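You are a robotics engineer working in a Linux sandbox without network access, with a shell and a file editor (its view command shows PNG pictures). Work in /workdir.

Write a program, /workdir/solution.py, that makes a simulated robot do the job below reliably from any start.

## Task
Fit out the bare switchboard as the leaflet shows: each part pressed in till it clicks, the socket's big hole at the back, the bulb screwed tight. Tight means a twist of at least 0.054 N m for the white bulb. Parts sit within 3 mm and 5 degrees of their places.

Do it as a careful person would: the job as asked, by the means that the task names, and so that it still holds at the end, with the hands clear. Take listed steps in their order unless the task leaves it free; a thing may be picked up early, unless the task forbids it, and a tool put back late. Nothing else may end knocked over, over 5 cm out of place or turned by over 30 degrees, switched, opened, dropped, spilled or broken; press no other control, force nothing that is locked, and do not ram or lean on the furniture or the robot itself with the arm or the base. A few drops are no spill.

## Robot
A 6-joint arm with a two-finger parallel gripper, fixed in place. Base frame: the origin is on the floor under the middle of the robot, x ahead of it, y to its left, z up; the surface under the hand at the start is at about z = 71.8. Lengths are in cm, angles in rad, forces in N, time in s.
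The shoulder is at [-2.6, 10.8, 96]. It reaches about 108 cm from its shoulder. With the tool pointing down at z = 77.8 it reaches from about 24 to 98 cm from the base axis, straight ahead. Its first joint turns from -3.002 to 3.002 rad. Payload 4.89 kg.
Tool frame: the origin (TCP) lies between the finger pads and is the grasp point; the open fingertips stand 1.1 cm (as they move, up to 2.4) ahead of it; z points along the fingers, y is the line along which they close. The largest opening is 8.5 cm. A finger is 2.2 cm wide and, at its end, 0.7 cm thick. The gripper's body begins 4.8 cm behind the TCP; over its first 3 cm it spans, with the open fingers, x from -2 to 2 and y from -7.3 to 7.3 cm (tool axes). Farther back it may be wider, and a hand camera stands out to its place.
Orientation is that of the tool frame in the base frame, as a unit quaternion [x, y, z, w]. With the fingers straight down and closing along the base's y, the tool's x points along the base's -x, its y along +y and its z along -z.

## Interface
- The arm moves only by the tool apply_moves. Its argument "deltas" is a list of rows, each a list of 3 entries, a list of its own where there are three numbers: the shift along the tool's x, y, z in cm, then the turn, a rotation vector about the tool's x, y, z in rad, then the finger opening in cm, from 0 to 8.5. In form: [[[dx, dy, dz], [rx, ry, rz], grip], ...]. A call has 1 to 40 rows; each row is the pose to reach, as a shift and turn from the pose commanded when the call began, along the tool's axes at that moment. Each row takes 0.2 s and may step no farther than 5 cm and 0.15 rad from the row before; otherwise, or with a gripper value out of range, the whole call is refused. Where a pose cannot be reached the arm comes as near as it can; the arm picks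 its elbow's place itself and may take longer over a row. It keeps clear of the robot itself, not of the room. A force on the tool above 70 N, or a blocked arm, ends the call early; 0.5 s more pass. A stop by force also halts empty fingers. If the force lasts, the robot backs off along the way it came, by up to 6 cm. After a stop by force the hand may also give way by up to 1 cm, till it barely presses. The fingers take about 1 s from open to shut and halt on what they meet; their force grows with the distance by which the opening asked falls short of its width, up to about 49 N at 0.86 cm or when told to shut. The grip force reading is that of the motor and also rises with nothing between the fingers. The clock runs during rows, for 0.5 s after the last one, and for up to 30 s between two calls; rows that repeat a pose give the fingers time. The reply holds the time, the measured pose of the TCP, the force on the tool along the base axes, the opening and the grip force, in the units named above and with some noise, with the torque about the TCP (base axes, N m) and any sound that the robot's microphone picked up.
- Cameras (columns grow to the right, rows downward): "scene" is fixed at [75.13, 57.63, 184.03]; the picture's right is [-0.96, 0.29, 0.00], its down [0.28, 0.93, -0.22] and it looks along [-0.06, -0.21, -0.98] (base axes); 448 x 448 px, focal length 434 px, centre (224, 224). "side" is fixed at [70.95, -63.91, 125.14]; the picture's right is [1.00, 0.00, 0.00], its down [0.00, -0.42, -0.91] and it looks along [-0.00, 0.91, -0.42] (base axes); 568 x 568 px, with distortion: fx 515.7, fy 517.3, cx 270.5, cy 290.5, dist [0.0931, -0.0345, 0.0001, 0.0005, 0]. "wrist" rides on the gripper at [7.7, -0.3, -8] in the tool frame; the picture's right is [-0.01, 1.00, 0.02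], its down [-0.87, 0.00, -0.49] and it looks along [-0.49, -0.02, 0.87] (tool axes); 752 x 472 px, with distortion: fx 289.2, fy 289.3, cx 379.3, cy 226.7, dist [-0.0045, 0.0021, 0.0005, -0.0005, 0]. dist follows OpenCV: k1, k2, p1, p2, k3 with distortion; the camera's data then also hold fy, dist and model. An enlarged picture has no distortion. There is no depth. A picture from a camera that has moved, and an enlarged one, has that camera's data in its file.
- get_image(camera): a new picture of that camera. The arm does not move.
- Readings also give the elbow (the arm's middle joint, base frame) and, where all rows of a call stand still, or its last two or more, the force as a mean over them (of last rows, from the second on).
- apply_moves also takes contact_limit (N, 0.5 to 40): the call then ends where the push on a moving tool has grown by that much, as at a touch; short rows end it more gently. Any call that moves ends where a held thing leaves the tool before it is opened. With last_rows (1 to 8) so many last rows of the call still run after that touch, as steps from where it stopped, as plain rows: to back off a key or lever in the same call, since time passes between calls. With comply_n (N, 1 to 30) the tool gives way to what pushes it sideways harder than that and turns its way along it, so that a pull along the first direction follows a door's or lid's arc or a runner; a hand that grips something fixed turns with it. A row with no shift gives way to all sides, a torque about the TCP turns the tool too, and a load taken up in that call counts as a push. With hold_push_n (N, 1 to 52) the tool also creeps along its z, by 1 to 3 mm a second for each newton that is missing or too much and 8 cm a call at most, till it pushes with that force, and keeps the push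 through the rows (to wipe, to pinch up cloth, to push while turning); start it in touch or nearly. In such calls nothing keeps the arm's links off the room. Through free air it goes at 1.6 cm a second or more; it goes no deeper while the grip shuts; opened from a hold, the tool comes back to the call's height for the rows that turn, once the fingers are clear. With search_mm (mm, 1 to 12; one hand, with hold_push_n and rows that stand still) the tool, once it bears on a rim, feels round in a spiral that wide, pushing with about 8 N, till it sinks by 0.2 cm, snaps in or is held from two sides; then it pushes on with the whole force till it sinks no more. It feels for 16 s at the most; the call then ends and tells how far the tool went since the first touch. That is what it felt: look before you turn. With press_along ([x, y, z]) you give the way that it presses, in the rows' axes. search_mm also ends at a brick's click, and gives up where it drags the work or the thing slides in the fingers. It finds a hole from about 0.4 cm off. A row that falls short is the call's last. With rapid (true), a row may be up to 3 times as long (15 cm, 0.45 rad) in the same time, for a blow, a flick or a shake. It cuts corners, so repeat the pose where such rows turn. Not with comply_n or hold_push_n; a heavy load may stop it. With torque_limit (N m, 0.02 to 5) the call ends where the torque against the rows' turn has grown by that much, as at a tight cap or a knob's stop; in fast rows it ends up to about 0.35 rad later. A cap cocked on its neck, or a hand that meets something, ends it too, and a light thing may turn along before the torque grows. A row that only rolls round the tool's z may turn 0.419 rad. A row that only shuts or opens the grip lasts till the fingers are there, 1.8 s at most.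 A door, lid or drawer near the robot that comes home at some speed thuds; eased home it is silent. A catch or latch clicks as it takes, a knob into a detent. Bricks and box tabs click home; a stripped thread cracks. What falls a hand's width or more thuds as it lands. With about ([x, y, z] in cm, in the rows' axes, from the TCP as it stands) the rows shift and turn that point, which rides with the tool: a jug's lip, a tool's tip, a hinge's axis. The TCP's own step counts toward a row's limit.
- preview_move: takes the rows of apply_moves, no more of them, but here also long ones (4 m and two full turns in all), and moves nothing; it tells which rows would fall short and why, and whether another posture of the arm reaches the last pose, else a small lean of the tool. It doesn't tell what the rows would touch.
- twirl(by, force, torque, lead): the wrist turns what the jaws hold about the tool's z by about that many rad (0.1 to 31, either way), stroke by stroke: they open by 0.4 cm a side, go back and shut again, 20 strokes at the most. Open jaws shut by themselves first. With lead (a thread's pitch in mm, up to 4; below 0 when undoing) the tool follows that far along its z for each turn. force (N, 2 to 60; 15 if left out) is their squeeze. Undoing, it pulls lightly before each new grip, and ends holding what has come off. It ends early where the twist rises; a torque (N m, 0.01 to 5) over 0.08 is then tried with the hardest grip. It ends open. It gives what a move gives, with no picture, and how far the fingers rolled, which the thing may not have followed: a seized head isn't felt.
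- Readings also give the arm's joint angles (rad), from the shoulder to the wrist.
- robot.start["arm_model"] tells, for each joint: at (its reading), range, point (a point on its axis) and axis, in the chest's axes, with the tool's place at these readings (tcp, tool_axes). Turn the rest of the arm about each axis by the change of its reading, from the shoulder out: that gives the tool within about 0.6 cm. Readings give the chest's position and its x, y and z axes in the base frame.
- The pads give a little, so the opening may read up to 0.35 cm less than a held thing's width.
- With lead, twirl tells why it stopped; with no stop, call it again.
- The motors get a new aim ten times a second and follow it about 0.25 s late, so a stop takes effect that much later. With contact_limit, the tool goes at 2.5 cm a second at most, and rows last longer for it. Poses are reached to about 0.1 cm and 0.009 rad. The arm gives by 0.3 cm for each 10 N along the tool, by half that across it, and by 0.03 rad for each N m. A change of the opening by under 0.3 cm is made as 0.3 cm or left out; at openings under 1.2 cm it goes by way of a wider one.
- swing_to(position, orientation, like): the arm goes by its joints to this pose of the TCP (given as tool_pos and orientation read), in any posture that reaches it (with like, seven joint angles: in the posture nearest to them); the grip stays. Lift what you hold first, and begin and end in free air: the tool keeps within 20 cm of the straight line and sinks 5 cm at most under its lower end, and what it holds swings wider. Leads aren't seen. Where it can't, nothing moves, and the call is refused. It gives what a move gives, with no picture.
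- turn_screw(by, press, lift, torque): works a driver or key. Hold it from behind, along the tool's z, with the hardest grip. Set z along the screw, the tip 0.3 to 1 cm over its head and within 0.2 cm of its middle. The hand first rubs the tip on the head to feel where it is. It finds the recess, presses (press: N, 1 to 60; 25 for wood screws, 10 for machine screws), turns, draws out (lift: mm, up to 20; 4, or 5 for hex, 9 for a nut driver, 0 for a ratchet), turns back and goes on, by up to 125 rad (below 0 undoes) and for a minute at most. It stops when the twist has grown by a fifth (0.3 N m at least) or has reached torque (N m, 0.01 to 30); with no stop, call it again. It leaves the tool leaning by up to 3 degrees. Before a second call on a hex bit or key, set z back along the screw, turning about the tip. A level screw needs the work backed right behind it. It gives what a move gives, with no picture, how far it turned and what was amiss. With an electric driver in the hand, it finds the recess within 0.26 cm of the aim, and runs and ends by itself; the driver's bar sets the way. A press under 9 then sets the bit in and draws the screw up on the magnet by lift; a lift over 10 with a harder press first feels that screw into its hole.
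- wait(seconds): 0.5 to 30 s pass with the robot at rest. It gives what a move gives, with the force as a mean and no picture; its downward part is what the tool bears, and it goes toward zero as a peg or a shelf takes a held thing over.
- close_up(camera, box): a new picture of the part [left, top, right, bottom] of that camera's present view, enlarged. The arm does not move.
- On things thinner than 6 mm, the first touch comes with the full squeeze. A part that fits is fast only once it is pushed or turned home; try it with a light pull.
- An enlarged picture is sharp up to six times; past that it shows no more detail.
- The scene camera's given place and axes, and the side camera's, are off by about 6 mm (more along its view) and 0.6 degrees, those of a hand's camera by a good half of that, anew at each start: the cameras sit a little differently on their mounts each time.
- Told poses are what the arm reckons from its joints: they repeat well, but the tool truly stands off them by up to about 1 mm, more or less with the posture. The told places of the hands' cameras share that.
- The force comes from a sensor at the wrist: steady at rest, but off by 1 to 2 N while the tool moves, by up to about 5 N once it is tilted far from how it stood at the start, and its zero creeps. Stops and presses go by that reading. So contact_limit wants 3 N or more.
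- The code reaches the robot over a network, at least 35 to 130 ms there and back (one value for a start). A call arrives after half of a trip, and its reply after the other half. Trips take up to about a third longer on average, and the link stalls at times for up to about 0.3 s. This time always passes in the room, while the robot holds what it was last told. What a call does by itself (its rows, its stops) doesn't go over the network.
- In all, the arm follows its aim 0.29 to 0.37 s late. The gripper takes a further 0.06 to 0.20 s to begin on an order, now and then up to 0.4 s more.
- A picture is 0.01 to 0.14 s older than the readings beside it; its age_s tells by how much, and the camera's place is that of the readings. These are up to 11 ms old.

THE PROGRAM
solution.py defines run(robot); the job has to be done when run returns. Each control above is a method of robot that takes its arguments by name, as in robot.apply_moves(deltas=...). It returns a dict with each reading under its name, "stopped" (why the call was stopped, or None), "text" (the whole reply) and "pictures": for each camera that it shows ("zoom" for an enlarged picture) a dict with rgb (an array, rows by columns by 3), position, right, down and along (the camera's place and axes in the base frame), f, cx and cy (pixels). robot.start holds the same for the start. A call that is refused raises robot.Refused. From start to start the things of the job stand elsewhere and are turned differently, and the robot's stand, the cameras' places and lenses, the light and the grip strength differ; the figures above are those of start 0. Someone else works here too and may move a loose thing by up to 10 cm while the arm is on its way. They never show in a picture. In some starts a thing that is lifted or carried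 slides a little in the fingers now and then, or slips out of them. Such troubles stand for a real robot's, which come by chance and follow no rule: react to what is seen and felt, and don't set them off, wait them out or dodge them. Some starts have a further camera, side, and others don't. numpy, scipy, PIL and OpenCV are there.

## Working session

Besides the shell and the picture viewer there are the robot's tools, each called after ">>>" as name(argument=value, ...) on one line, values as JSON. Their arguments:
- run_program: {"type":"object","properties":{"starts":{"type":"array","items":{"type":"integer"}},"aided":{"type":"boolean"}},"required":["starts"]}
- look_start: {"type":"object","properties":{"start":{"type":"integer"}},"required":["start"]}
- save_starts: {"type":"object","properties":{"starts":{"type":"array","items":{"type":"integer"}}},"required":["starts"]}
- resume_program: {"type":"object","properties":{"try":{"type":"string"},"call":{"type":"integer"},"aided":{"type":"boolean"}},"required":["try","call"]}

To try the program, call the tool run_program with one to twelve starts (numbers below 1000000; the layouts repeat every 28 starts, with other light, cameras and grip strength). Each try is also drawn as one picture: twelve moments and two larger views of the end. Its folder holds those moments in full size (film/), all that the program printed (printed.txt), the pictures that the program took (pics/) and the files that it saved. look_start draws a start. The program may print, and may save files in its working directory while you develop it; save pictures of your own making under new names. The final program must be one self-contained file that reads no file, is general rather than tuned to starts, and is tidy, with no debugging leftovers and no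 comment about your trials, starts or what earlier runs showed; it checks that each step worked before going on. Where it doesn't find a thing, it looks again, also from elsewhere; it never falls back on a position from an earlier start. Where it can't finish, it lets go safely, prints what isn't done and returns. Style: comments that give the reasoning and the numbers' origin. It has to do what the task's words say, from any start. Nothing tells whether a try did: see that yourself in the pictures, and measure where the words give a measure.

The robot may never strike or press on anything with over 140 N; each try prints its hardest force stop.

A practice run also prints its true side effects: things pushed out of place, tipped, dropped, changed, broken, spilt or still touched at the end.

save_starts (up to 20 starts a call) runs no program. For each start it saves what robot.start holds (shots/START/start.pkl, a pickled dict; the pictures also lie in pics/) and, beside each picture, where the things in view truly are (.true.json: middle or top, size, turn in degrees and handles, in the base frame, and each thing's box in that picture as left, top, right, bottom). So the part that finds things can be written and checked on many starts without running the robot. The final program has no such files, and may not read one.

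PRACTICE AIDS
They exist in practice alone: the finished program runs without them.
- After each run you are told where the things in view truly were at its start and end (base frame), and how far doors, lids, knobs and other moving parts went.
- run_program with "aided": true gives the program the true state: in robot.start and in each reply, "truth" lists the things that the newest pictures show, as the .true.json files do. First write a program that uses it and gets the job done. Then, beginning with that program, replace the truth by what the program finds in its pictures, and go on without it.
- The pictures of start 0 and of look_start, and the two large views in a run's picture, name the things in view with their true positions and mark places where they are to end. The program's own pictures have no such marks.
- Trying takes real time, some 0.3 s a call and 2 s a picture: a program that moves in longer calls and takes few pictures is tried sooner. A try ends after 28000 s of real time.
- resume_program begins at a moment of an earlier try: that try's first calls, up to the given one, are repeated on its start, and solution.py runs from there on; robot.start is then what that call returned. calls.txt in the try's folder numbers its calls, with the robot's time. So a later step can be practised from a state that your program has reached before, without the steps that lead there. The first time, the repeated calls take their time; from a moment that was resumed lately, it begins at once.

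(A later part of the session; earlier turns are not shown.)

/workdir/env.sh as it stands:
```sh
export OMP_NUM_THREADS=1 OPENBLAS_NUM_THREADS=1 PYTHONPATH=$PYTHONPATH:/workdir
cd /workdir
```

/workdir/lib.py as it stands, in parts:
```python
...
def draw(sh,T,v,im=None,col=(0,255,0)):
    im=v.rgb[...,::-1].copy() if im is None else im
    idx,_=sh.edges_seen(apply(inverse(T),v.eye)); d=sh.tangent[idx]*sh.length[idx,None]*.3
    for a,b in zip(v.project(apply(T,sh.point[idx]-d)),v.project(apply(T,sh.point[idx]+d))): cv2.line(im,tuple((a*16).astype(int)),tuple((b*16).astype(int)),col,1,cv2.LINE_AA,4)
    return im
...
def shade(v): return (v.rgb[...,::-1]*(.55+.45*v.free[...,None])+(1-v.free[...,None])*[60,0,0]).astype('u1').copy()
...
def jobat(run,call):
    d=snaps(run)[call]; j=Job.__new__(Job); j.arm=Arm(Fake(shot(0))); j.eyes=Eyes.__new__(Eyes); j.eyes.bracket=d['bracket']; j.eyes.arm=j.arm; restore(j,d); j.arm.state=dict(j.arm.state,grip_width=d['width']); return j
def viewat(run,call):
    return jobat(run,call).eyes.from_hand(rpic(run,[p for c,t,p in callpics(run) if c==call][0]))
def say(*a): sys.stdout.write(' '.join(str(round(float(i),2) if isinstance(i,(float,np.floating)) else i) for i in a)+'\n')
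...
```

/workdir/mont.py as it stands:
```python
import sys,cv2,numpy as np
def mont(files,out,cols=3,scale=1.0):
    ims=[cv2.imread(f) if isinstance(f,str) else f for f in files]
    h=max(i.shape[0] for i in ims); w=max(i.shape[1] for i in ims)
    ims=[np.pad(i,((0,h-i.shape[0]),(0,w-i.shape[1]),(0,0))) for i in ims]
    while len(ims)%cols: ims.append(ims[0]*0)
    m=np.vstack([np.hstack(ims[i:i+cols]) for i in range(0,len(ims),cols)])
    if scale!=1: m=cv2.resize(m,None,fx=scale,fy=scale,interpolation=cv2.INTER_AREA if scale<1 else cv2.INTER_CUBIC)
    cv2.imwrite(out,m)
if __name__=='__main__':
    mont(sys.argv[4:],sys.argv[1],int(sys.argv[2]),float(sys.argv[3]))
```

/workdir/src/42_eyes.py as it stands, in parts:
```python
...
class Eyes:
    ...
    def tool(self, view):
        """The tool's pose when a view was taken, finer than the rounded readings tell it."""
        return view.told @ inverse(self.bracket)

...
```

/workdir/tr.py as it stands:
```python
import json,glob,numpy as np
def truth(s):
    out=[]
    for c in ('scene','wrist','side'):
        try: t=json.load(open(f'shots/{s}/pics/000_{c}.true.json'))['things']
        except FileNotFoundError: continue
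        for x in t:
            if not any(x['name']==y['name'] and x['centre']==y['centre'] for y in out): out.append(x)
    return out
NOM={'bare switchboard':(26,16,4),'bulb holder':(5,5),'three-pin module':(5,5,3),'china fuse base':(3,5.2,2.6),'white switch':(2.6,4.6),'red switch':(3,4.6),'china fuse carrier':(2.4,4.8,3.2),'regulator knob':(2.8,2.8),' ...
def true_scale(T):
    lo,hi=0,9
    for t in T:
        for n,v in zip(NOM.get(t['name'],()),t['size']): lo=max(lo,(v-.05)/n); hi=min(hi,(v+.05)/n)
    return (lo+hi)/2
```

>>> run_program(starts=[85,87,88,97,103,108,90,105,118,133])

```text
start 85: the program ran to its end; ended at 780 s after 483 calls; force stops 0; side effects: none; picture: runs/017_start85/film.png
truly, at the start (base frame, cm): bare switchboard middle [69.8, 36.1, 73.6], turned -53.0 degrees; bulb holder middle [41.8, 70.2, 74.5], turned -103.0 degrees; three-pin module middle [48.0, 76.3, 73.9], turned -86.0 degrees; china fuse base middle [61.9, 59.5, 73.8], turned 83.0 degrees; pilot lamp middle [49.0, 56.7, 73.5], turned 74.0 degrees; white switch middle [38.9, 76.1, 73.1], turned -33.0 degrees; white switch middle [57.2, 51.9, 73.9], turned -38.0 degrees; fan regulator middle [48.3, 64.3, 74.1], turned -178.0 degrees; red switch middle [54.7, 62.8, 73.9], turned -153.0 degrees; china fuse carrier middle [60.0, 68.3, 74.0], turned 143.0 degrees; regulator knob middle [39.1, 57.6, 72.6], turned 136.0 degrees; blue adaptor middle [53.9, 73.0, 74.2], turned -37.0 degrees; white bulb middle [65.8, 64.0, 76.0], turned -40.0 degrees; fittings board middle [52.9, 65.2, 72.6], turned -37.0 degrees
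truly, at the end (base frame, cm): bare switchboard middle [69.8, 36.1, 73.6], turned -53.0 degrees; bulb holder middle [67.6, 44.6, 76.2], turned -157.0 degrees; three-pin module middle [77.4, 31.5, 75.7], turned -53.0 degrees; china fuse base middle [71.3, 39.6, 75.5], turned -53.0 degrees; pilot lamp middle [74.0, 36.1, 75.6], turned -20.0 degrees; white switch middle [63.8, 37.8, 75.6], turned -54.0 degrees; white switch middle [61.0, 41.5, 75.6], turned -53.0 degrees; fan regulator middle [67.6, 32.6, 75.9], turned -144.0 degrees; red switch middle [71.7, 27.2, 75.6], turned 127.0 degrees; china fuse carrier middle [71.3, 39.6, 77.3], turned 127.0 degrees; regulator knob middle [67.6, 32.6, 77.5], turned 97.0 degrees; blue adaptor middle [77.5, 31.6, 77.5], turned -53.0 degrees; white bulb middle [67.6, 44.6, 80.2], turned 126.0 degrees; eggshell half middle [81.9, 51.3, 72.9], turned -110.0 degrees; eggshell half middle [83.8, 60.0, 72.9], turned 149.0 degrees; fittings board middle [52.9, 65.2, 72.6], turned -37.0 degrees
truly, parts that move: matchbox tray slides from 0 (shut) to 35 (open) mm: 0 at the start, 0 to 0 on the way, 0 at the end
All parts are fitted, and the bulb is tight.

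start 87: the program ran to its end; ended at 921 s after 547 calls; force stops 0; side effects: none; picture: runs/017_start87/film.png
truly, at the start (base frame, cm): bare switchboard middle [82.4, 34.2, 74.2], turned -67.0 degrees; bulb holder middle [55.1, 75.1, 75.0], turned -121.0 degrees; three-pin module middle [56.0, 58.3, 74.5], turned 50.0 degrees; china fuse base middle [59.8, 35.2, 73.5], turned -130.0 degrees; pilot lamp middle [67.0, 68.0, 73.2], turned 30.0 degrees; white switch middle [42.3, 62.4, 74.4], turned -176.0 degrees; white switch middle [56.3, 42.7, 74.4], turned 36.0 degrees; fan regulator middle [47.8, 67.5, 74.7], turned -134.0 degrees; red switch middle [59.7, 51.0, 74.4], turned -88.0 degrees; china fuse carrier middle [64.8, 58.3, 74.6], turned 128.0 degrees; regulator knob middle [52.7, 62.8, 73.9], turned 149.0 degrees; blue adaptor middle [73.6, 56.0, 74.0], turned -48.0 degrees; white bulb middle [69.3, 52.4, 76.6], turned -61.0 degrees
truly, at the end (base frame, cm): bare switchboard middle [82.4, 34.2, 74.2], turned -67.0 degrees; bulb holder middle [82.2, 43.3, 76.8], turned -175.0 degrees; three-pin module middle [88.7, 27.8, 76.3], turned -67.0 degrees; china fuse base middle [84.7, 37.4, 76.1], turned -67.0 degrees; pilot lamp middle [86.5, 33.2, 76.2], turned 154.0 degrees; white switch middle [76.7, 37.5, 76.2], turned 112.0 degrees; white switch middle [74.9, 41.9, 76.2], turned 113.0 degrees; fan regulator middle [79.3, 31.4, 76.4], turned 113.0 degrees; red switch middle [81.9, 25.0, 76.2], turned -67.0 degrees; china fuse carrier middle [84.7, 37.4, 78.0], turned 113.0 degrees; regulator knob middle [79.3, 31.4, 78.1], turned 97.0 degrees; blue adaptor middle [88.9, 27.8, 78.2], turned -67.0 degrees; white bulb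 middle [82.2, 43.3, 80.9], turned 172.0 degrees; minus key middle [100.7, 63.6, 90.2], slid to -0.0 (shut 0.0, open 0.2); eggshell half middle [93.4, 51.6, 73.3], turned 150.0 degrees; plus key middle [106.0, 56.4, 90.2], slid to -0.0 (shut 0.0, open 0.2)
truly, parts that move: matchbox tray slides from 0 (shut) to 36 (open) mm: 0 at the start, 0 to 0 on the way, 0 at the end; minus key slides from 0 (shut) to 2 (open) mm: -0 at the start, -0 to -0 on the way, -0 at the end; plus key slides from 0 (shut) to 2 (open) mm: -0 at the start, -0 to -0 on the way, -0 at the end
Trying again: the fuse base has slipped out of the fingers.
Looking for the fuse base.
All parts are fitted, and the bulb is tight.

start 88: the program ran to its end; ended at 972 s after 595 calls; force stops 1, the hardest at 70 N; side effects: none; picture: runs/017_start88/film.png
truly, at the start (base frame, cm): bare switchboard middle [79.2, 37.3, 74.5], turned -62.0 degrees; bulb holder middle [41.9, 58.0, 75.3], turned 62.0 degrees; three-pin module middle [49.4, 71.9, 74.1], turned -38.0 degrees; china fuse base middle [55.6, 41.9, 74.6], turned -167.0 degrees; pilot lamp middle [59.0, 62.1, 73.9], turned 20.0 degrees; white switch middle [34.9, 54.3, 74.8], turned -15.0 degrees; white switch middle [52.6, 49.0, 74.8], turned -142.0 degrees; fan regulator middle [49.5, 55.9, 75.0], turned -83.0 degrees; red switch middle [60.4, 44.6, 74.8], turned 66.0 degrees; china fuse carrier middle [45.6, 40.4, 73.8], turned -115.0 degrees; regulator knob middle [41.7, 68.2, 73.5], turned 140.0 degrees; blue adaptor middle [53.2, 61.0, 75.1], turned -40.0 degrees; white bulb middle [64.2, 51.5, 76.8], turned 126.0 degrees
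truly, at the end (base frame, cm): bare switchboard middle [79.2, 37.3, 74.5], turned -62.0 degrees; bulb holder middle [78.3, 45.8, 77.0], turned 88.0 degrees; three-pin module middle [85.8, 31.8, 76.5], turned -62.0 degrees; china fuse base middle [81.2, 40.5, 76.3], turned 118.0 degrees; pilot lamp middle [83.2, 36.7, 76.5], turned -59.0 degrees; white switch middle [73.6, 39.8, 76.5], turned -62.0 degrees; white switch middle [71.5, 43.8, 76.5], turned 118.0 degrees; fan regulator middle [76.6, 34.3, 76.7], turned -152.0 degrees; red switch middle [79.7, 28.5, 76.5], turned -62.0 degrees; china fuse carrier middle [81.2, 40.5, 78.1], turned -62.0 degrees; regulator knob middle [76.6, 34.3, 78.3], turned 34.0 degrees; blue adaptor middle [85.9, 31.8, 78.4], turned -62.0 degrees; white bulb middle [78.3, 45.8, 80.9], turned -95.0 degrees; minus key middle [92.8, 66.2, 90.6], slid to -0.0 (shut 0.0, open 0.2); plus key middle [98.8, 59.5, 90.6], slid to -0.0 (shut 0.0, open 0.2); power key middle [100.9, 56.0, 90.5], slid to -0.0 (shut 0.0, open 0.2)
truly, parts that move: power key slides from 0 (shut) to 2 (open) mm: -0 at the start, -0 to -0 on the way, -0 at the end; matchbox tray slides from 0 (shut) to 34 (open) mm: 0 at the start, 0 to 0 on the way, 0 at the end; minus key slides from 0 (shut) to 2 (open) mm: -0 at the start, -0 to -0 on the way, -0 at the end; plus key slides from 0 (shut) to 2 (open) mm: -0 at the start, -0 to -0 on the way, -0 at the end
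Trying again: the bulb holder is no longer where it was.
Looking for the bulb holder.
Trying again: the adaptor met something on its way to the seat.
Trying again: the adaptor met something on its way to the seat.
Trying again: the adaptor met something on its way to the seat.
All parts are fitted, and the bulb is tight.

start 97: the program ran to its end; ended at 835 s after 490 calls; force stops 0; side effects: none; picture: runs/017_start97/film.png
truly, at the start (base frame, cm): bare switchboard middle [75.0, 41.3, 74.3], turned -141.0 degrees; bulb holder middle [50.8, 72.1, 75.2], turned -11.0 degrees; three-pin module middle [56.0, 80.7, 74.6], turned 120.0 degrees; china fuse base middle [57.0, 59.5, 74.4], turned 100.0 degrees; pilot lamp middle [44.7, 55.3, 73.7], turned -156.0 degrees; white switch middle [39.4, 67.5, 74.6], turned -164.0 degrees; white switch middle [56.5, 46.3, 74.6], turned -89.0 degrees; fan regulator middle [55.3, 65.4, 74.8], turned -179.0 degrees; red switch middle [60.3, 54.5, 74.6], turned 122.0 degrees; china fuse carrier middle [65.1, 63.6, 74.7], turned 124.0 degrees; regulator knob middle [44.3, 61.0, 74.0], turned -177.0 degrees; blue adaptor middle [60.4, 70.8, 74.9], turned -53.0 degrees; white bulb middle [69.6, 56.8, 76.9], turned 93.0 degrees
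truly, at the end (base frame, cm): 
truly, parts that move: matchbox tray slides from 0 (shut) to 37 (open) mm: 0 at the start, 0 to 0 on the way, 0 at the end
All parts are fitted, and the bulb is tight.

start 103: the program ran to its end; ended at 799 s after 482 calls; force stops 2, the hardest at 70 N; side effects: none; picture: runs/017_start103/film.png
truly, at the start (base frame, cm): bare switchboard middle [63.7, 45.3, 73.4], turned -34.0 degrees; bulb holder middle [38.4, 70.8, 74.3], turned -79.0 degrees; three-pin module middle [36.1, 88.9, 73.4], turned -177.0 degrees; china fuse base middle [45.0, 65.2, 73.5], turned 160.0 degrees; pilot lamp middle [32.9, 65.7, 73.2], turned 34.0 degrees; white switch middle [25.6, 68.8, 73.7], turned -107.0 degrees; white switch middle [46.4, 54.5, 73.7], turned -55.0 degrees; fan regulator middle [29.2, 75.3, 73.9], turned -28.0 degrees; red switch middle [50.7, 60.9, 73.7], turned -110.0 degrees; china fuse carrier middle [48.1, 71.8, 73.8], turned 141.0 degrees; regulator knob middle [33.7, 61.9, 73.1], turned -129.0 degrees; blue adaptor middle [44.2, 82.7, 73.2], turned -60.0 degrees; white bulb middle [54.1, 67.0, 75.8], turned -91.0 degrees; fittings board middle [40.5, 68.9, 72.2], turned -39.0 degrees
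truly, at the end (base frame, cm): bare switchboard middle [63.8, 45.4, 73.4], turned -34.0 degrees; bulb holder middle [58.5, 53.1, 76.1], turned -83.0 degrees; three-pin module middle [72.9, 43.4, 75.5], turned -34.0 degrees; china fuse base middle [64.0, 49.4, 75.3], turned 146.0 degrees; pilot lamp middle [67.9, 46.7, 75.5], turned 110.0 degrees; white switch middle [53.0, 47.7, 75.5], turned -34.0 degrees; white switch middle [57.1, 44.9, 75.5], turned -34.0 degrees; fan regulator middle [62.8, 41.1, 75.7], turned -124.0 degrees; red switch middle [68.7, 37.1, 75.5], turned 146.0 degrees; china fuse carrier middle [64.1, 49.4, 77.3], turned 146.0 degrees; regulator knob middle [62.8, 41.1, 77.4], turned -177.0 degrees; blue adaptor middle [73.0, 43.5, 77.5], turned -34.0 degrees; white bulb middle [58.5, 53.1, 80.3], turned -10.0 degrees; fittings board middle [40.5, 68.9, 72.2], turned -39.0 degrees; eggshell half middle [75.7, 65.3, 72.5], turned -151.0 degrees; eggshell half middle [76.1, 70.0, 72.5], turned 156.0 degrees
truly, parts that move: brass gas spindle turns from 0 (shut) to 160 (open) degrees: 0 at the start, 0 to 0 on the way, 0 at the end; matchbox tray slides from 0 (shut) to 38 (open) mm: 0 at the start, 0 to 0 on the way, 0 at the end
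All parts are fitted, and the bulb is tight.

start 108: the program ran to its end; ended at 829 s after 494 calls; force stops 0; side effects: none; picture: runs/017_start108/film.png
truly, at the start (base frame, cm): bare switchboard middle [70.8, 42.3, 73.4], turned -37.0 degrees; bulb holder middle [33.4, 61.5, 74.2], turned 146.0 degrees; three-pin module middle [37.7, 77.4, 73.7], turned -73.0 degrees; china fuse base middle [51.9, 57.6, 73.5], turned 101.0 degrees; pilot lamp middle [57.5, 54.9, 72.4], turned -44.0 degrees; white switch middle [26.9, 62.5, 73.6], turned 107.0 degrees; white switch middle [42.6, 46.4, 72.8], turned 30.0 degrees; fan regulator middle [32.7, 71.9, 73.8], turned -61.0 degrees; red switch middle [44.4, 62.8, 73.6], turned -27.0 degrees; china fuse carrier middle [49.3, 67.4, 73.8], turned 139.0 degrees; regulator knob middle [38.0, 53.6, 73.1], turned 13.0 degrees; blue adaptor middle [43.0, 72.3, 74.0], turned -37.0 degrees; white bulb middle [55.3, 62.9, 75.8], turned 45.0 degrees; fittings board middle [41.9, 64.2, 72.2], turned -37.0 degrees
truly, at the end (base frame, cm): bare switchboard middle [70.8, 42.3, 73.4], turned -37.0 degrees; bulb holder middle [66.1, 50.1, 76.0], turned 66.0 degrees; three-pin module middle [79.6, 39.9, 75.5], turned -37.0 degrees; china fuse base middle [71.3, 46.2, 75.3], turned -37.0 degrees; pilot lamp middle [74.9, 43.4, 75.5], turned 151.0 degrees; white switch middle [60.4, 45.1, 75.4], turned 143.0 degrees; white switch middle [64.2, 42.2, 75.4], turned -37.0 degrees; fan regulator middle [69.6, 38.2, 75.6], turned -127.0 degrees; red switch middle [75.2, 34.0, 75.4], turned -37.0 degrees; china fuse carrier middle [71.3, 46.2, 77.2], turned 143.0 degrees; regulator knob middle [69.6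, 38.2, 77.3], turned -9.0 degrees; blue adaptor middle [79.7, 40.0, 77.4], turned -37.0 degrees; white bulb middle [66.1, 50.1, 80.1], turned -61.0 degrees; spent match middle [67.8, 66.8, 71.5], turned 45.0 degrees; spent match middle [63.9, 69.9, 71.5], turned 23.0 degrees; minus key middle [86.8, 71.7, 89.3], slid to -0.0 (shut 0.0, open 0.2)
truly, parts that move: power key slides from 0 (shut) to 2 (open) mm: -0 at the start, -0 to -0 on the way, -0 at the end; plus key slides from 0 (shut) to 2 (open) mm: -0 at the start, -0 to -0 on the way, -0 at the end; matchbox tray slides from 0 (shut) to 33 (open) mm: 0 at the start, 0 to 0 on the way, 0 at the end; minus key slides from 0 (shut) to 2 (open) mm: -0 at the start, -0 to -0 on the way, -0 at the end
All parts are fitted, and the bulb is tight.

start 90: the program ran to its end; ended at 978 s after 582 calls; force stops 0; side effects: none; picture: runs/017_start90/film.png
truly, at the start (base frame, cm): bare switchboard middle [77.5, 44.0, 74.4], turned -45.0 degrees; bulb holder middle [47.0, 58.0, 75.3], turned -146.0 degrees; three-pin module middle [48.9, 80.9, 74.7], turned 36.0 degrees; china fuse base middle [50.8, 67.7, 74.5], turned -134.0 degrees; pilot lamp middle [36.0, 65.6, 74.2], turned -93.0 degrees; white switch middle [35.8, 69.7, 74.7], turned -122.0 degrees; white switch middle [56.1, 50.1, 74.7], turned -122.0 degrees; fan regulator middle [42.9, 75.8, 74.9], turned -29.0 degrees; red switch middle [56.1, 61.8, 74.7], turned 56.0 degrees; china fuse carrier middle [62.0, 72.8, 74.8], turned 40.0 degrees; regulator knob middle [40.8, 63.7, 74.1], turned -113.0 degrees; blue adaptor middle [54.6, 74.6, 75.0], turned -45.0 degrees; white bulb middle [66.4, 62.7, 77.0], turned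 12.0 degrees
truly, at the end (base frame, cm): bare switchboard middle [74.7, 38.7, 74.4], turned -40.0 degrees; bulb holder middle [70.0, 47.5, 77.3], turned -173.0 degrees; three-pin module middle [84.1, 35.7, 76.7], turned -40.0 degrees; china fuse base middle [75.4, 43.0, 76.4], turned 140.0 degrees; pilot lamp middle [79.2, 39.8, 76.6], turned 93.0 degrees; white switch middle [67.6, 39.0, 76.6], turned -40.0 degrees; white switch middle [63.6, 42.3, 76.6], turned -40.0 degrees; fan regulator middle [73.2, 34.4, 76.8], turned 50.0 degrees; red switch middle [79.0, 29.5, 76.6], turned 140.0 degrees; china fuse carrier middle [75.4, 43.0, 78.5], turned -39.0 degrees; regulator knob middle [73.2, 34.4, 78.7], turned -168.0 degrees; blue adaptor middle [84.2, 35.8, 78.7], turned -40.0 degrees; white bulb middle [70.0, 47.5, 81.7], turned 139.0 degrees; eggshell half middle [85.5, 56.0, 73.4], turned -59.0 degrees; fittings board middle [52.1, 65.8, 73.2], turned -43.0 degrees; eggshell half middle [87.6, 65.3, 73.4], turned 155.0 degrees
truly, parts that move: power key slides from 0 (shut) to 2 (open) mm: -0 at the start, -0 to -0 on the way, -0 at the end; matchbox tray slides from 0 (shut) to 34 (open) mm: 0 at the start, 0 to 0 on the way, 0 at the end
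Trying again: the fuse carrier is stuck.
All parts are fitted, and the bulb is tight.

start 105: the program ran to its end; ended at 815 s after 491 calls; force stops 0; side effects: none; picture: runs/017_start105/film.png
truly, at the start (base frame, cm): bare switchboard middle [89.9, 35.4, 73.8], turned -54.0 degrees; bulb holder middle [63.5, 62.8, 74.7], turned 103.0 degrees; three-pin module middle [55.5, 56.0, 74.1], turned -68.0 degrees; china fuse base middle [65.2, 54.7, 73.9], turned -157.0 degrees; pilot lamp middle [58.3, 50.6, 74.0], turned 83.0 degrees; white switch middle [52.0, 65.2, 74.0], turned -109.0 degrees; white switch middle [67.2, 44.7, 74.0], turned 63.0 degrees; fan regulator middle [64.2, 74.5, 74.3], turned -109.0 degrees; red switch middle [72.0, 51.9, 74.0], turned -14.0 degrees; china fuse carrier middle [73.3, 60.8, 74.2], turned 127.0 degrees; regulator knob middle [48.3, 62.1, 73.5], turned -21.0 degrees; blue adaptor middle [56.1, 71.5, 74.4], turned -158.0 degrees; white bulb middle [78.2, 54.5, 76.3], turned -140.0 degrees
truly, at the end (base frame, cm): bare switchboard middle [89.6, 35.7, 73.8], turned -52.0 degrees; bulb holder middle [86.9, 45.0, 76.6], turned 74.0 degrees; three-pin module middle [98.0, 30.7, 76.0], turned -52.0 degrees; china fuse base middle [91.2, 39.6, 75.8], turned 128.0 degrees; pilot lamp middle [94.2, 35.7, 76.0], turned 61.0 degrees; white switch middle [79.7, 41.5, 76.0], turned -52.0 degrees; white switch middle [82.8, 37.4, 76.0], turned 128.0 degrees; fan regulator middle [87.2, 31.8, 76.2], turned -143.0 degrees; red switch middle [91.8, 25.9, 76.0], turned -52.0 degrees; china fuse carrier middle [91.2, 39.6, 77.8], turned -52.0 degrees; regulator knob middle [87.2, 31.8, 78.0], turned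 -73.0 degrees; blue adaptor middle [98.2, 30.8, 78.1], turned -52.0 degrees; white bulb middle [86.9, 45.0, 81.0], turned 51.0 degrees; blue jar lid middle [114.2, 41.6, 83.5], turned -63.0 degrees; eggshell half middle [100.9, 45.6, 72.8], turned 44.0 degrees; spent match middle [106.3, 40.5, 71.7], turned 49.0 degrees
truly, parts that move: matchbox tray slides from 0 (shut) to 34 (open) mm: 0 at the start, 0 to 0 on the way, 0 at the end
All parts are fitted, and the bulb is tight.

start 118: the program ran to its end; ended at 892 s after 527 calls; force stops 0; side effects: none; picture: runs/017_start118/film.png
truly, at the start (base frame, cm): bare switchboard middle [77.5, 44.0, 74.4], turned -45.0 degrees; bulb holder middle [47.0, 58.0, 75.3], turned -146.0 degrees; three-pin module middle [48.9, 80.9, 74.7], turned 36.0 degrees; china fuse base middle [50.8, 67.7, 74.5], turned -134.0 degrees; pilot lamp middle [36.0, 65.6, 74.2], turned -93.0 degrees; white switch middle [35.8, 69.7, 74.7], turned -122.0 degrees; white switch middle [56.1, 50.1, 74.7], turned -122.0 degrees; fan regulator middle [42.9, 75.8, 74.9], turned -29.0 degrees; red switch middle [56.1, 61.8, 74.7], turned 56.0 degrees; china fuse carrier middle [62.0, 72.8, 74.8], turned 40.0 degrees; regulator knob middle [40.8, 63.7, 74.1], turned -113.0 degrees; blue adaptor middle [54.6, 74.6, 75.0], turned -45.0 degrees; white bulb middle [66.4, 62.7, 77.0], turned 12.0 degrees; fittings board middle [52.2, 66.1, 73.2], turned -45.0 degrees
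truly, at the end (base frame, cm): bare switchboard middle [77.5, 44.1, 74.4], turned -45.0 degrees; bulb holder middle [73.7, 53.2, 77.3], turned -132.0 degrees; three-pin module middle [86.6, 40.1, 76.7], turned -45.0 degrees; china fuse base middle [78.6, 48.2, 76.4], turned -45.0 degrees; pilot lamp middle [82.1, 44.6, 76.6], turned 102.0 degrees; white switch middle [70.5, 45.0, 76.6], turned -45.0 degrees; white switch middle [66.8, 48.7, 76.6], turned -45.0 degrees; fan regulator middle [75.6, 39.9, 76.8], turned 44.0 degrees; red switch middle [80.9, 34.5, 76.6], turned 135.0 degrees; china fuse carrier middle [78.6, 48.2, 78.6], turned 135.0 degrees; regulator knob middle [75.6, 39.9, 78.7], turned -143.0 degrees; blue adaptor middle [86.7, 40.2, 78.7], turned -45.0 degrees; white bulb middle [73.6, 53.2, 81.7], turned -168.0 degrees; eggshell half middle [85.5, 56.0, 73.4], turned -59.0 degrees; minus key middle [93.8, 77.9, 90.2], slid to -0.0 (shut 0.0, open 0.2); eggshell half middle [87.6, 65.4, 73.4], turned 155.0 degrees
truly, parts that move: power key slides from 0 (shut) to 2 (open) mm: -0 at the start, -0 to -0 on the way, -0 at the end; matchbox tray slides from 0 (shut) to 34 (open) mm: 0 at the start, 0 to 0 on the way, 0 at the end; minus key slides from 0 (shut) to 2 (open) mm: -0 at the start, -0 to -0 on the way, -0 at the end
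Trying again: the fuse carrier is stuck.
All parts are fitted, and the bulb is tight.

start 133: the program ran to its end; ended at 784 s after 469 calls; force stops 0; side effects: none; picture: runs/017_start133/film.png
truly, at the start (base frame, cm): bare switchboard middle [89.9, 35.4, 73.8], turned -54.0 degrees; bulb holder middle [63.5, 62.7, 74.7], turned 103.0 degrees; three-pin module middle [55.5, 56.0, 74.1], turned -68.0 degrees; china fuse base middle [65.3, 54.6, 73.9], turned -157.0 degrees; pilot lamp middle [58.3, 50.6, 74.0], turned 83.0 degrees; white switch middle [52.0, 65.2, 74.0], turned -109.0 degrees; white switch middle [67.2, 44.7, 74.0], turned 63.0 degrees; fan regulator middle [64.2, 74.5, 74.3], turned -109.0 degrees; red switch middle [72.0, 51.9, 74.0], turned -14.0 degrees; china fuse carrier middle [73.4, 60.8, 74.2], turned 127.0 degrees; regulator knob middle [48.4, 62.1, 73.5], turned -21.0 degrees; blue adaptor middle [56.2, 71.5, 74.4], turned -158.0 degrees; white bulb middle [78.2, 54.4, 76.3], turned -140.0 degrees
truly, at the end (base frame, cm): bare switchboard middle [89.8, 35.6, 73.8], turned -52.0 degrees; bulb holder middle [87.1, 45.0, 76.6], turned 58.0 degrees; three-pin module middle [98.2, 30.7, 76.0], turned -52.0 degrees; china fuse base middle [91.4, 39.5, 75.8], turned 128.0 degrees; pilot lamp middle [94.4, 35.6, 76.0], turned 45.0 degrees; white switch middle [79.9, 41.5, 76.0], turned -52.0 degrees; white switch middle [83.0, 37.4, 76.0], turned 128.0 degrees; fan regulator middle [87.4, 31.7, 76.2], turned -143.0 degrees; red switch middle [92.0, 25.8, 76.0], turned -52.0 degrees; china fuse carrier middle [91.4, 39.5, 77.8], turned -52.0 degrees; regulator knob middle [87.4, 31.7, 78.0], turned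 -105.0 degrees; blue adaptor middle [98.4, 30.8, 78.1], turned -52.0 degrees; white bulb middle [87.2, 45.0, 81.0], turned 6.0 degrees; eggshell half middle [100.9, 45.5, 72.8], turned 44.0 degrees; blue jar lid middle [114.2, 41.6, 83.5], turned -63.0 degrees; spent match middle [106.3, 40.4, 71.7], turned 49.0 degrees
truly, parts that move: matchbox tray slides from 0 (shut) to 34 (open) mm: 0 at the start, 0 to 0 on the way, 0 at the end
All parts are fitted, and the bulb is tight.
```

```bash
cd /workdir; . ./env.sh; python audit.py 017; for r in 90 118; do echo; sed -n '/== fuse carrier/,/== knob/p' runs/017_start$r/log.txt | cut -c1-150; done; echo; sed -n '/== adaptor/,/== bulb/p' runs/017_start88/log.txt | cut -c1-150; grep -h weight runs/017_*/log.txt | awk '{print $3}' | sort -n | head -12 | tr '\n' ' '; head -8 runs/017_start90/log.txt
```

```text
017_start85 snaps 111111111110 F 30 search 000000000000 off [0.04 0.05 0.13] minsc 0.73 twirl ['7.99T', '0.02T'] [] cpu 85.04
017_start87 snaps 111111111110 F 40 search 001100000000 off [0.04 0.04 0.11] minsc 0.71 twirl ['7.99T', '0.02T'] [] cpu 113.6
017_start88 snaps 111111111110 F 40 search 101011000000 off [0.02 0.05 0.16] minsc 0.82 twirl ['10.0?', '0.0T'] [] cpu 102.02
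017_start90 snaps 111111111110 F 40 search 001000000000 off [0.03 0.06 0.12] minsc 0.72 twirl ['9.09T', '0.02T'] [] cpu 104.63
017_start97 snaps 111111111110 F 40 search 000000000000 off [0.04 0.03 0.17] minsc 0.74 twirl ['8.13T', '0.02T'] [] cpu 91.82
017_start103 snaps 111111111110 F 40 search 000000000010 off [0.03 0.02 0.12] minsc 0.81 twirl ['10.0?', '0.66T', '0.02T'] [] cpu 67.54
017_start105 snaps 111111111110 F 40 search 000000000000 off [0.03 0.02 0.15] minsc 0.73 twirl ['9.25T', '0.02T'] [] cpu 63.6
017_start108 snaps 111111111110 F 40 search 000000000000 off [0.02 0.03 0.17] minsc 0.67 twirl ['7.84T', '0.0T'] [] cpu 72.62
017_start118 snaps 111111111110 F 40 search 000000000000 off [0.03 0.06 0.15] minsc 0.75 twirl ['9.21T', '0.02T'] [] cpu 78.14
017_start133 snaps 111111111110 F 40 search 001001000000 off [0.03 0.06 0.11] minsc 0.82 twirl ['9.23T', '0.02T'] [] cpu 63.22

389 == fuse carrier 613.9 66.75
393     seen [('fuse carrier', 0.73, 0)] 2
393     plan True 1.0 [0. 0.] 4.33 5.53
395     last look 0.95 [-0.01  0.02  0.  ]
398     grip 4.33 4.31 58.5 [ 0.23 -0.09  0.64]
400     weight -4.46
402     pried 0.84 [ 0.68 -2.35  5.15]
404     weight -2.78
410 !! Trying again: the fuse carrier is stuck.
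414     board 0.95 [-0.    0.01 -0.  ]
418     seen [('fuse carrier', 0.86, 179)] 2
422     seen [('fuse carrier', 0.85, 180)] 3
422     plan False 5.28 [30.23 36.89] 5.2 6.4
424     last look 0.95 [ 0.01  0.02 -0.  ]
427     grip 5.2 5.19 57.5 [-0.47 -0.01 -0.32]
428     weight -1.37
430     held 0.91 0.91 [0.03 0.03 0.02] [ 0.   0.1 -0.1]
432     held 0.96 0.96 [0.02 0.   0.02] [ 0.   0.  -0.1]
434     set down [-0.06  0.06 -0.04] 113.11 36.95
441     seen [('fuse carrier', 0.82, 110)] 3
441     plan False 3.61 [44.12 66.  ] 5.2 6.4
443     last look 0.85 [-0.    0.02 -0.01]
446     grip 5.2 5.19 59.7 [ 1.05 -0.82 -0.31]
448     weight -2.28
450     held 0.67 0.67 [0.03 0.02 0.02] [-0.  -0.   0.1]
452     held 0.75 0.75 [0.02 0.01 0.02] [ 0.  -0.  -0.1]
454     set down [-0.01 -0.05  0.07] 0.0 65.98
461     seen [('fuse carrier', 0.87, 0)] 3
461     plan True 0.05 [0.21 0.  ] 1.52 2.72
463     last look 0.94 [-0.03 -0.05 -0.  ]
466     grip 1.52 1.52 61.7 [0.64 0.44 0.16]
467     weight -1.32
469     held 0.76 0.76 [0.   0.01 0.  ] [ 0. -0.  0.]
471     held 0.77 0.77 [-0.01  0.01 -0.  ] [ 0. -0. -0.]
472     board 0.94 [0.06 0.02 0.  ]
475     touch 1.08 [-0.03 -0.01] 0.02
476     light push 0.87
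477     heard: snap 768.9
477     push 20 0.05 [-2.32 -3.53 11.83] None
486     board 0.87 [ 0.02 -0.04 -0.  ]
486     seated 0.81 [ 0.02 -0.04  0.08] [-0.   -0.    0.01]
486 == knob 778.6 96.78

370 == fuse carrier 590.6 60.64
374     seen [('adaptor', 0.99, 0), ('fuse carrier', 0.77, 0)] 2
374     plan True 1.03 [0.09 0.  ] 4.32 5.52
376     last look 0.96 [ 0.01 -0.04 -0.  ]
379     grip 4.32 4.32 54.8 [-0.15  0.74 -0.09]
381     weight -5.08
383     pried 0.84 [ 1.69 -0.56  3.25]
385     weight -4.79
389 !! Trying again: the fuse carrier is stuck.
393     board 0.96 [-0.02  0.03  0.01]
397     seen [('adaptor', 0.98, 0), ('fuse carrier', 0.69, 16)] 2
397     plan True 0.44 [16.34  0.  ] 1.51 2.71
399     last look 0.97 [-0.02 -0.03  0.  ]
402     grip 1.51 1.52 57.2 [-0.19  0.27  1.2 ]
404     weight -4.28
406     pried 1.03 [ 0.84 -0.18  0.46]
407     weight -0.94
410 tray 0.88 [51.75 65.49 72.11] -0.77
412 tray 0.84 [51.84 65.54 72.08] -0.77
413     held 0.63 0.63 [ 0.04 -0.01  0.01] [ 0.  -0.1 -0.1]
415     held 0.68 0.68 [ 0.02 -0.01  0.01] [-0. -0. -0.]
416     board 0.95 [ 0.04  0.01 -0.  ]
419     touch 1.15 [ 0.04 -0.07] 0.09
420     light push 0.72
421     heard: snap 679.7
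421     push 20 0.18 [-1.16 -1.78 13.62] None
431     board 0.9 [ 0.01 -0.   -0.01]
431     seated 0.75 [-0.03  0.01  0.15] [-0.    0.   -0.01]
431 == knob 690.9 70.35

481 == adaptor 759.8 91.91
485     seen [('adaptor', 0.98, 0)] 4
485     plan True 0.16 [0. 0.] 3.42 4.62
487     last look 0.91 [ 0.03  0.   -0.  ]
490     grip 3.42 3.4 46.9 [0.18 0.63 0.13]
491     weight -1.0
493     held 0.16 0.16 [0.   0.01 0.  ] [ 0.  0. -0.]
496     held 0.06 0.3 [ 0.8  -0.02  1.04] [ 0.  17.9 -0. ]
497     board 0.93 [-0.02  0.02  0.01]
498 !! Trying again: the adaptor met something on its way to the seat.
502     board 0.93 [ 0.05 -0.03  0.  ]
503     held 0.51 0.51 [ 0.01 -0.01  0.  ] [-0.  0.  0.]
505     held 0.37 0.37 [ 0.   -0.01  0.  ] [-0.  0.  0.]
506     board 0.94 [-0.05  0.02  0.  ]
507 !! Trying again: the adaptor met something on its way to the seat.
511     board 0.94 [ 0.01 -0.01 -0.  ]
512     held 0.49 0.49 [-0. -0.  0.] [-0.  0.  0.]
514     held 0.39 0.39 [-0.01 -0.02 -0.  ] [-0.  0. -0.]
515     board 0.92 [-0.01  0.02  0.01]
516 !! Trying again: the adaptor met something on its way to the seat.
520     board 0.94 [ 0.02 -0.01  0.  ]
521     held 0.5 0.5 [ 0. -0.  0.] [ 0.  0. -0.]
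523     held 0.46 0.46 [ 0.01 -0.    0.  ] [-0.  0. -0.]
525     set down [ 0.   -0.05  0.57] 0.0 17.73
532     seen [('adaptor', 0.95, 0)] 4
532     plan True 0.16 [0.2 0. ] 3.42 4.62
534     last look 0.97 [ 0.01  0.01 -0.  ]
537     grip 3.42 3.4 47.0 [-0.39  0.2   1.  ]
538     weight -0.31
540     held 0.85 0.85 [0.01 0.01 0.01] [-0.  0.  0.]
543     held 0.86 0.86 [-0.    0.01  0.01] [-0.  0.  0.]
544     board 0.94 [-0.    0.02  0.01]
547     touch 1.25 [-0.03  0.01] 0.03
548     light push 1.0
549     push 20 0.54 [-5.41 -1.63 15.21] None
550     push 30 0.39 [-6.82 -1.84 27.14] None
551     heard: snap 860.2
551     push 40 0.01 [-6.96 -2.15 34.59] None
561     board 0.86 [-0.01  0.    0.01]
561     seated 0.95 [ 0.   -0.05  0.07] [ 0. -0. -0.]
561 == bulb 874.6 100.08
-5.08 -4.79 -4.46 -4.28 -2.78 -2.28 -1.93 -1.65 -1.46 -1.41 -1.4 -1.4 5 leaflet 0.71 [95.45 11.57 72.09] -0.96 0.93
7 board 0.89 [76.92 43.73 79.41] 1.0
16 calibration [-0.   -0.26 -0.16  0.1   0.   -0.    0.    0.04 -0.24  0.08 -0.01] [0.89 1.   1.   1.   1.  ]
23 touch 0.31
27 board 0.98 [74.24 38.75 79.13] 1.0
36 calibration [ 0.   -0.14 -0.08 -0.26  0.    0.   -0.   -0.01 -0.24  0.07  0.  ] [1.   1.   0.99 1.   1.  ]
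43 touch 0.27
45 leaflet 0.71 [94.35 11.59 72.65] -0.97 0.91
```

View /workdir/runs/017_start97/film.png

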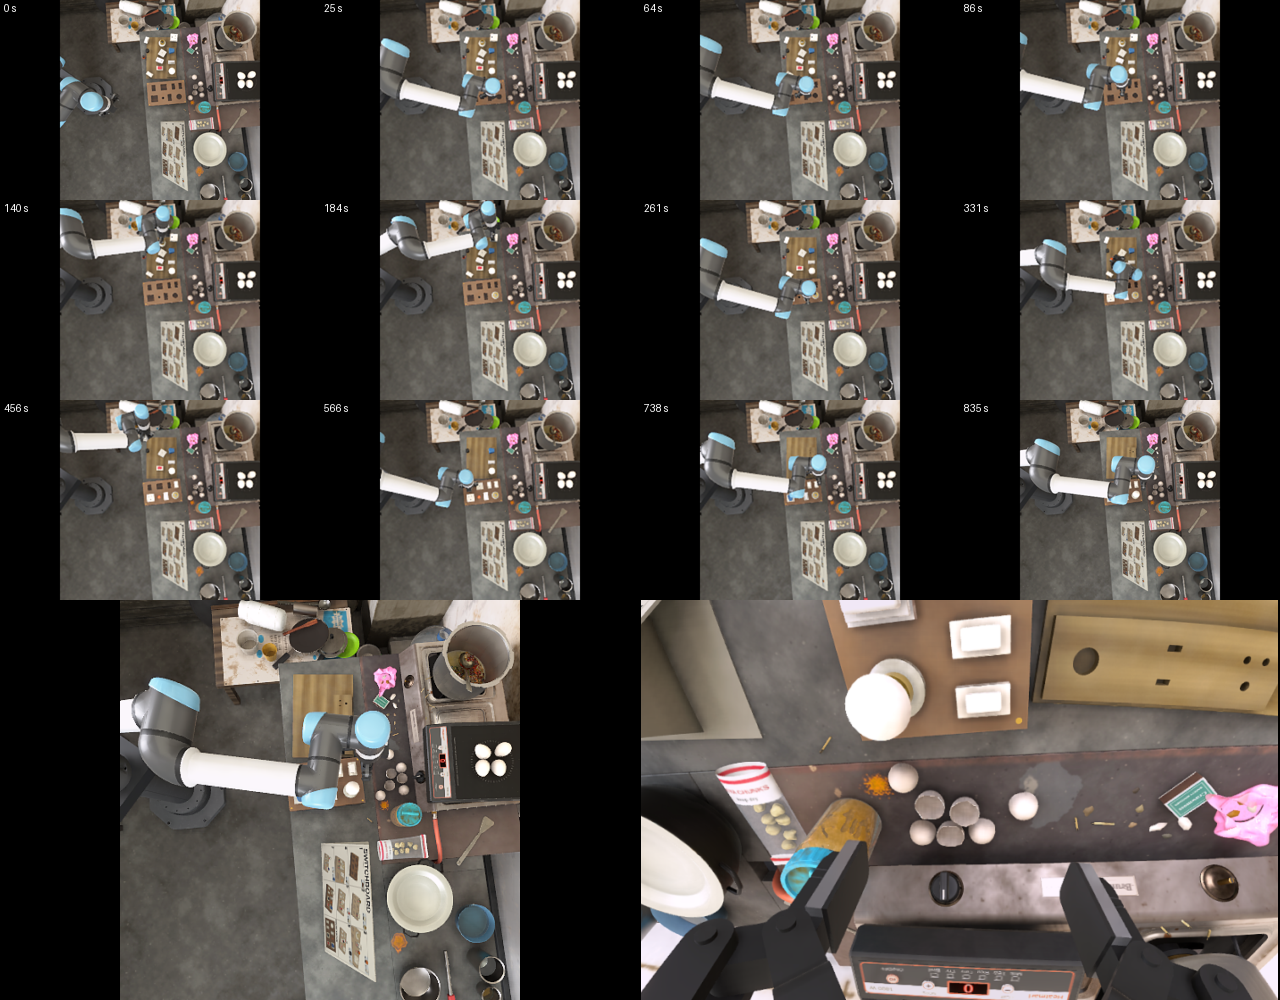

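```bash
cd /workdir; . ./env.sh; cat > exp/h.py <<'EOF'
from lib import *
run='017_start88'; ims=[]
for c,k in ((493,492),(496,495),(503,504),(540,541)):
    j=jobat(run,k); v=viewat(run,c); T=j.eyes.tool(v)@j.held.pose
    ims.append(draw(j.held.shape,T,v,shade(v)))
    say(c,j.arm.width,j.held.middle)
mont(ims,'v/a.png',2,0.9)
EOF
python exp/h.py
```

```text
493 3.4 [-1.16 -0.    2.2 ]
496 3.4 [-1.16 -0.    2.2 ]
503 3.4 [-0.35 -0.03  3.24]
540 3.4 [-1.11  0.01  2.37]
```

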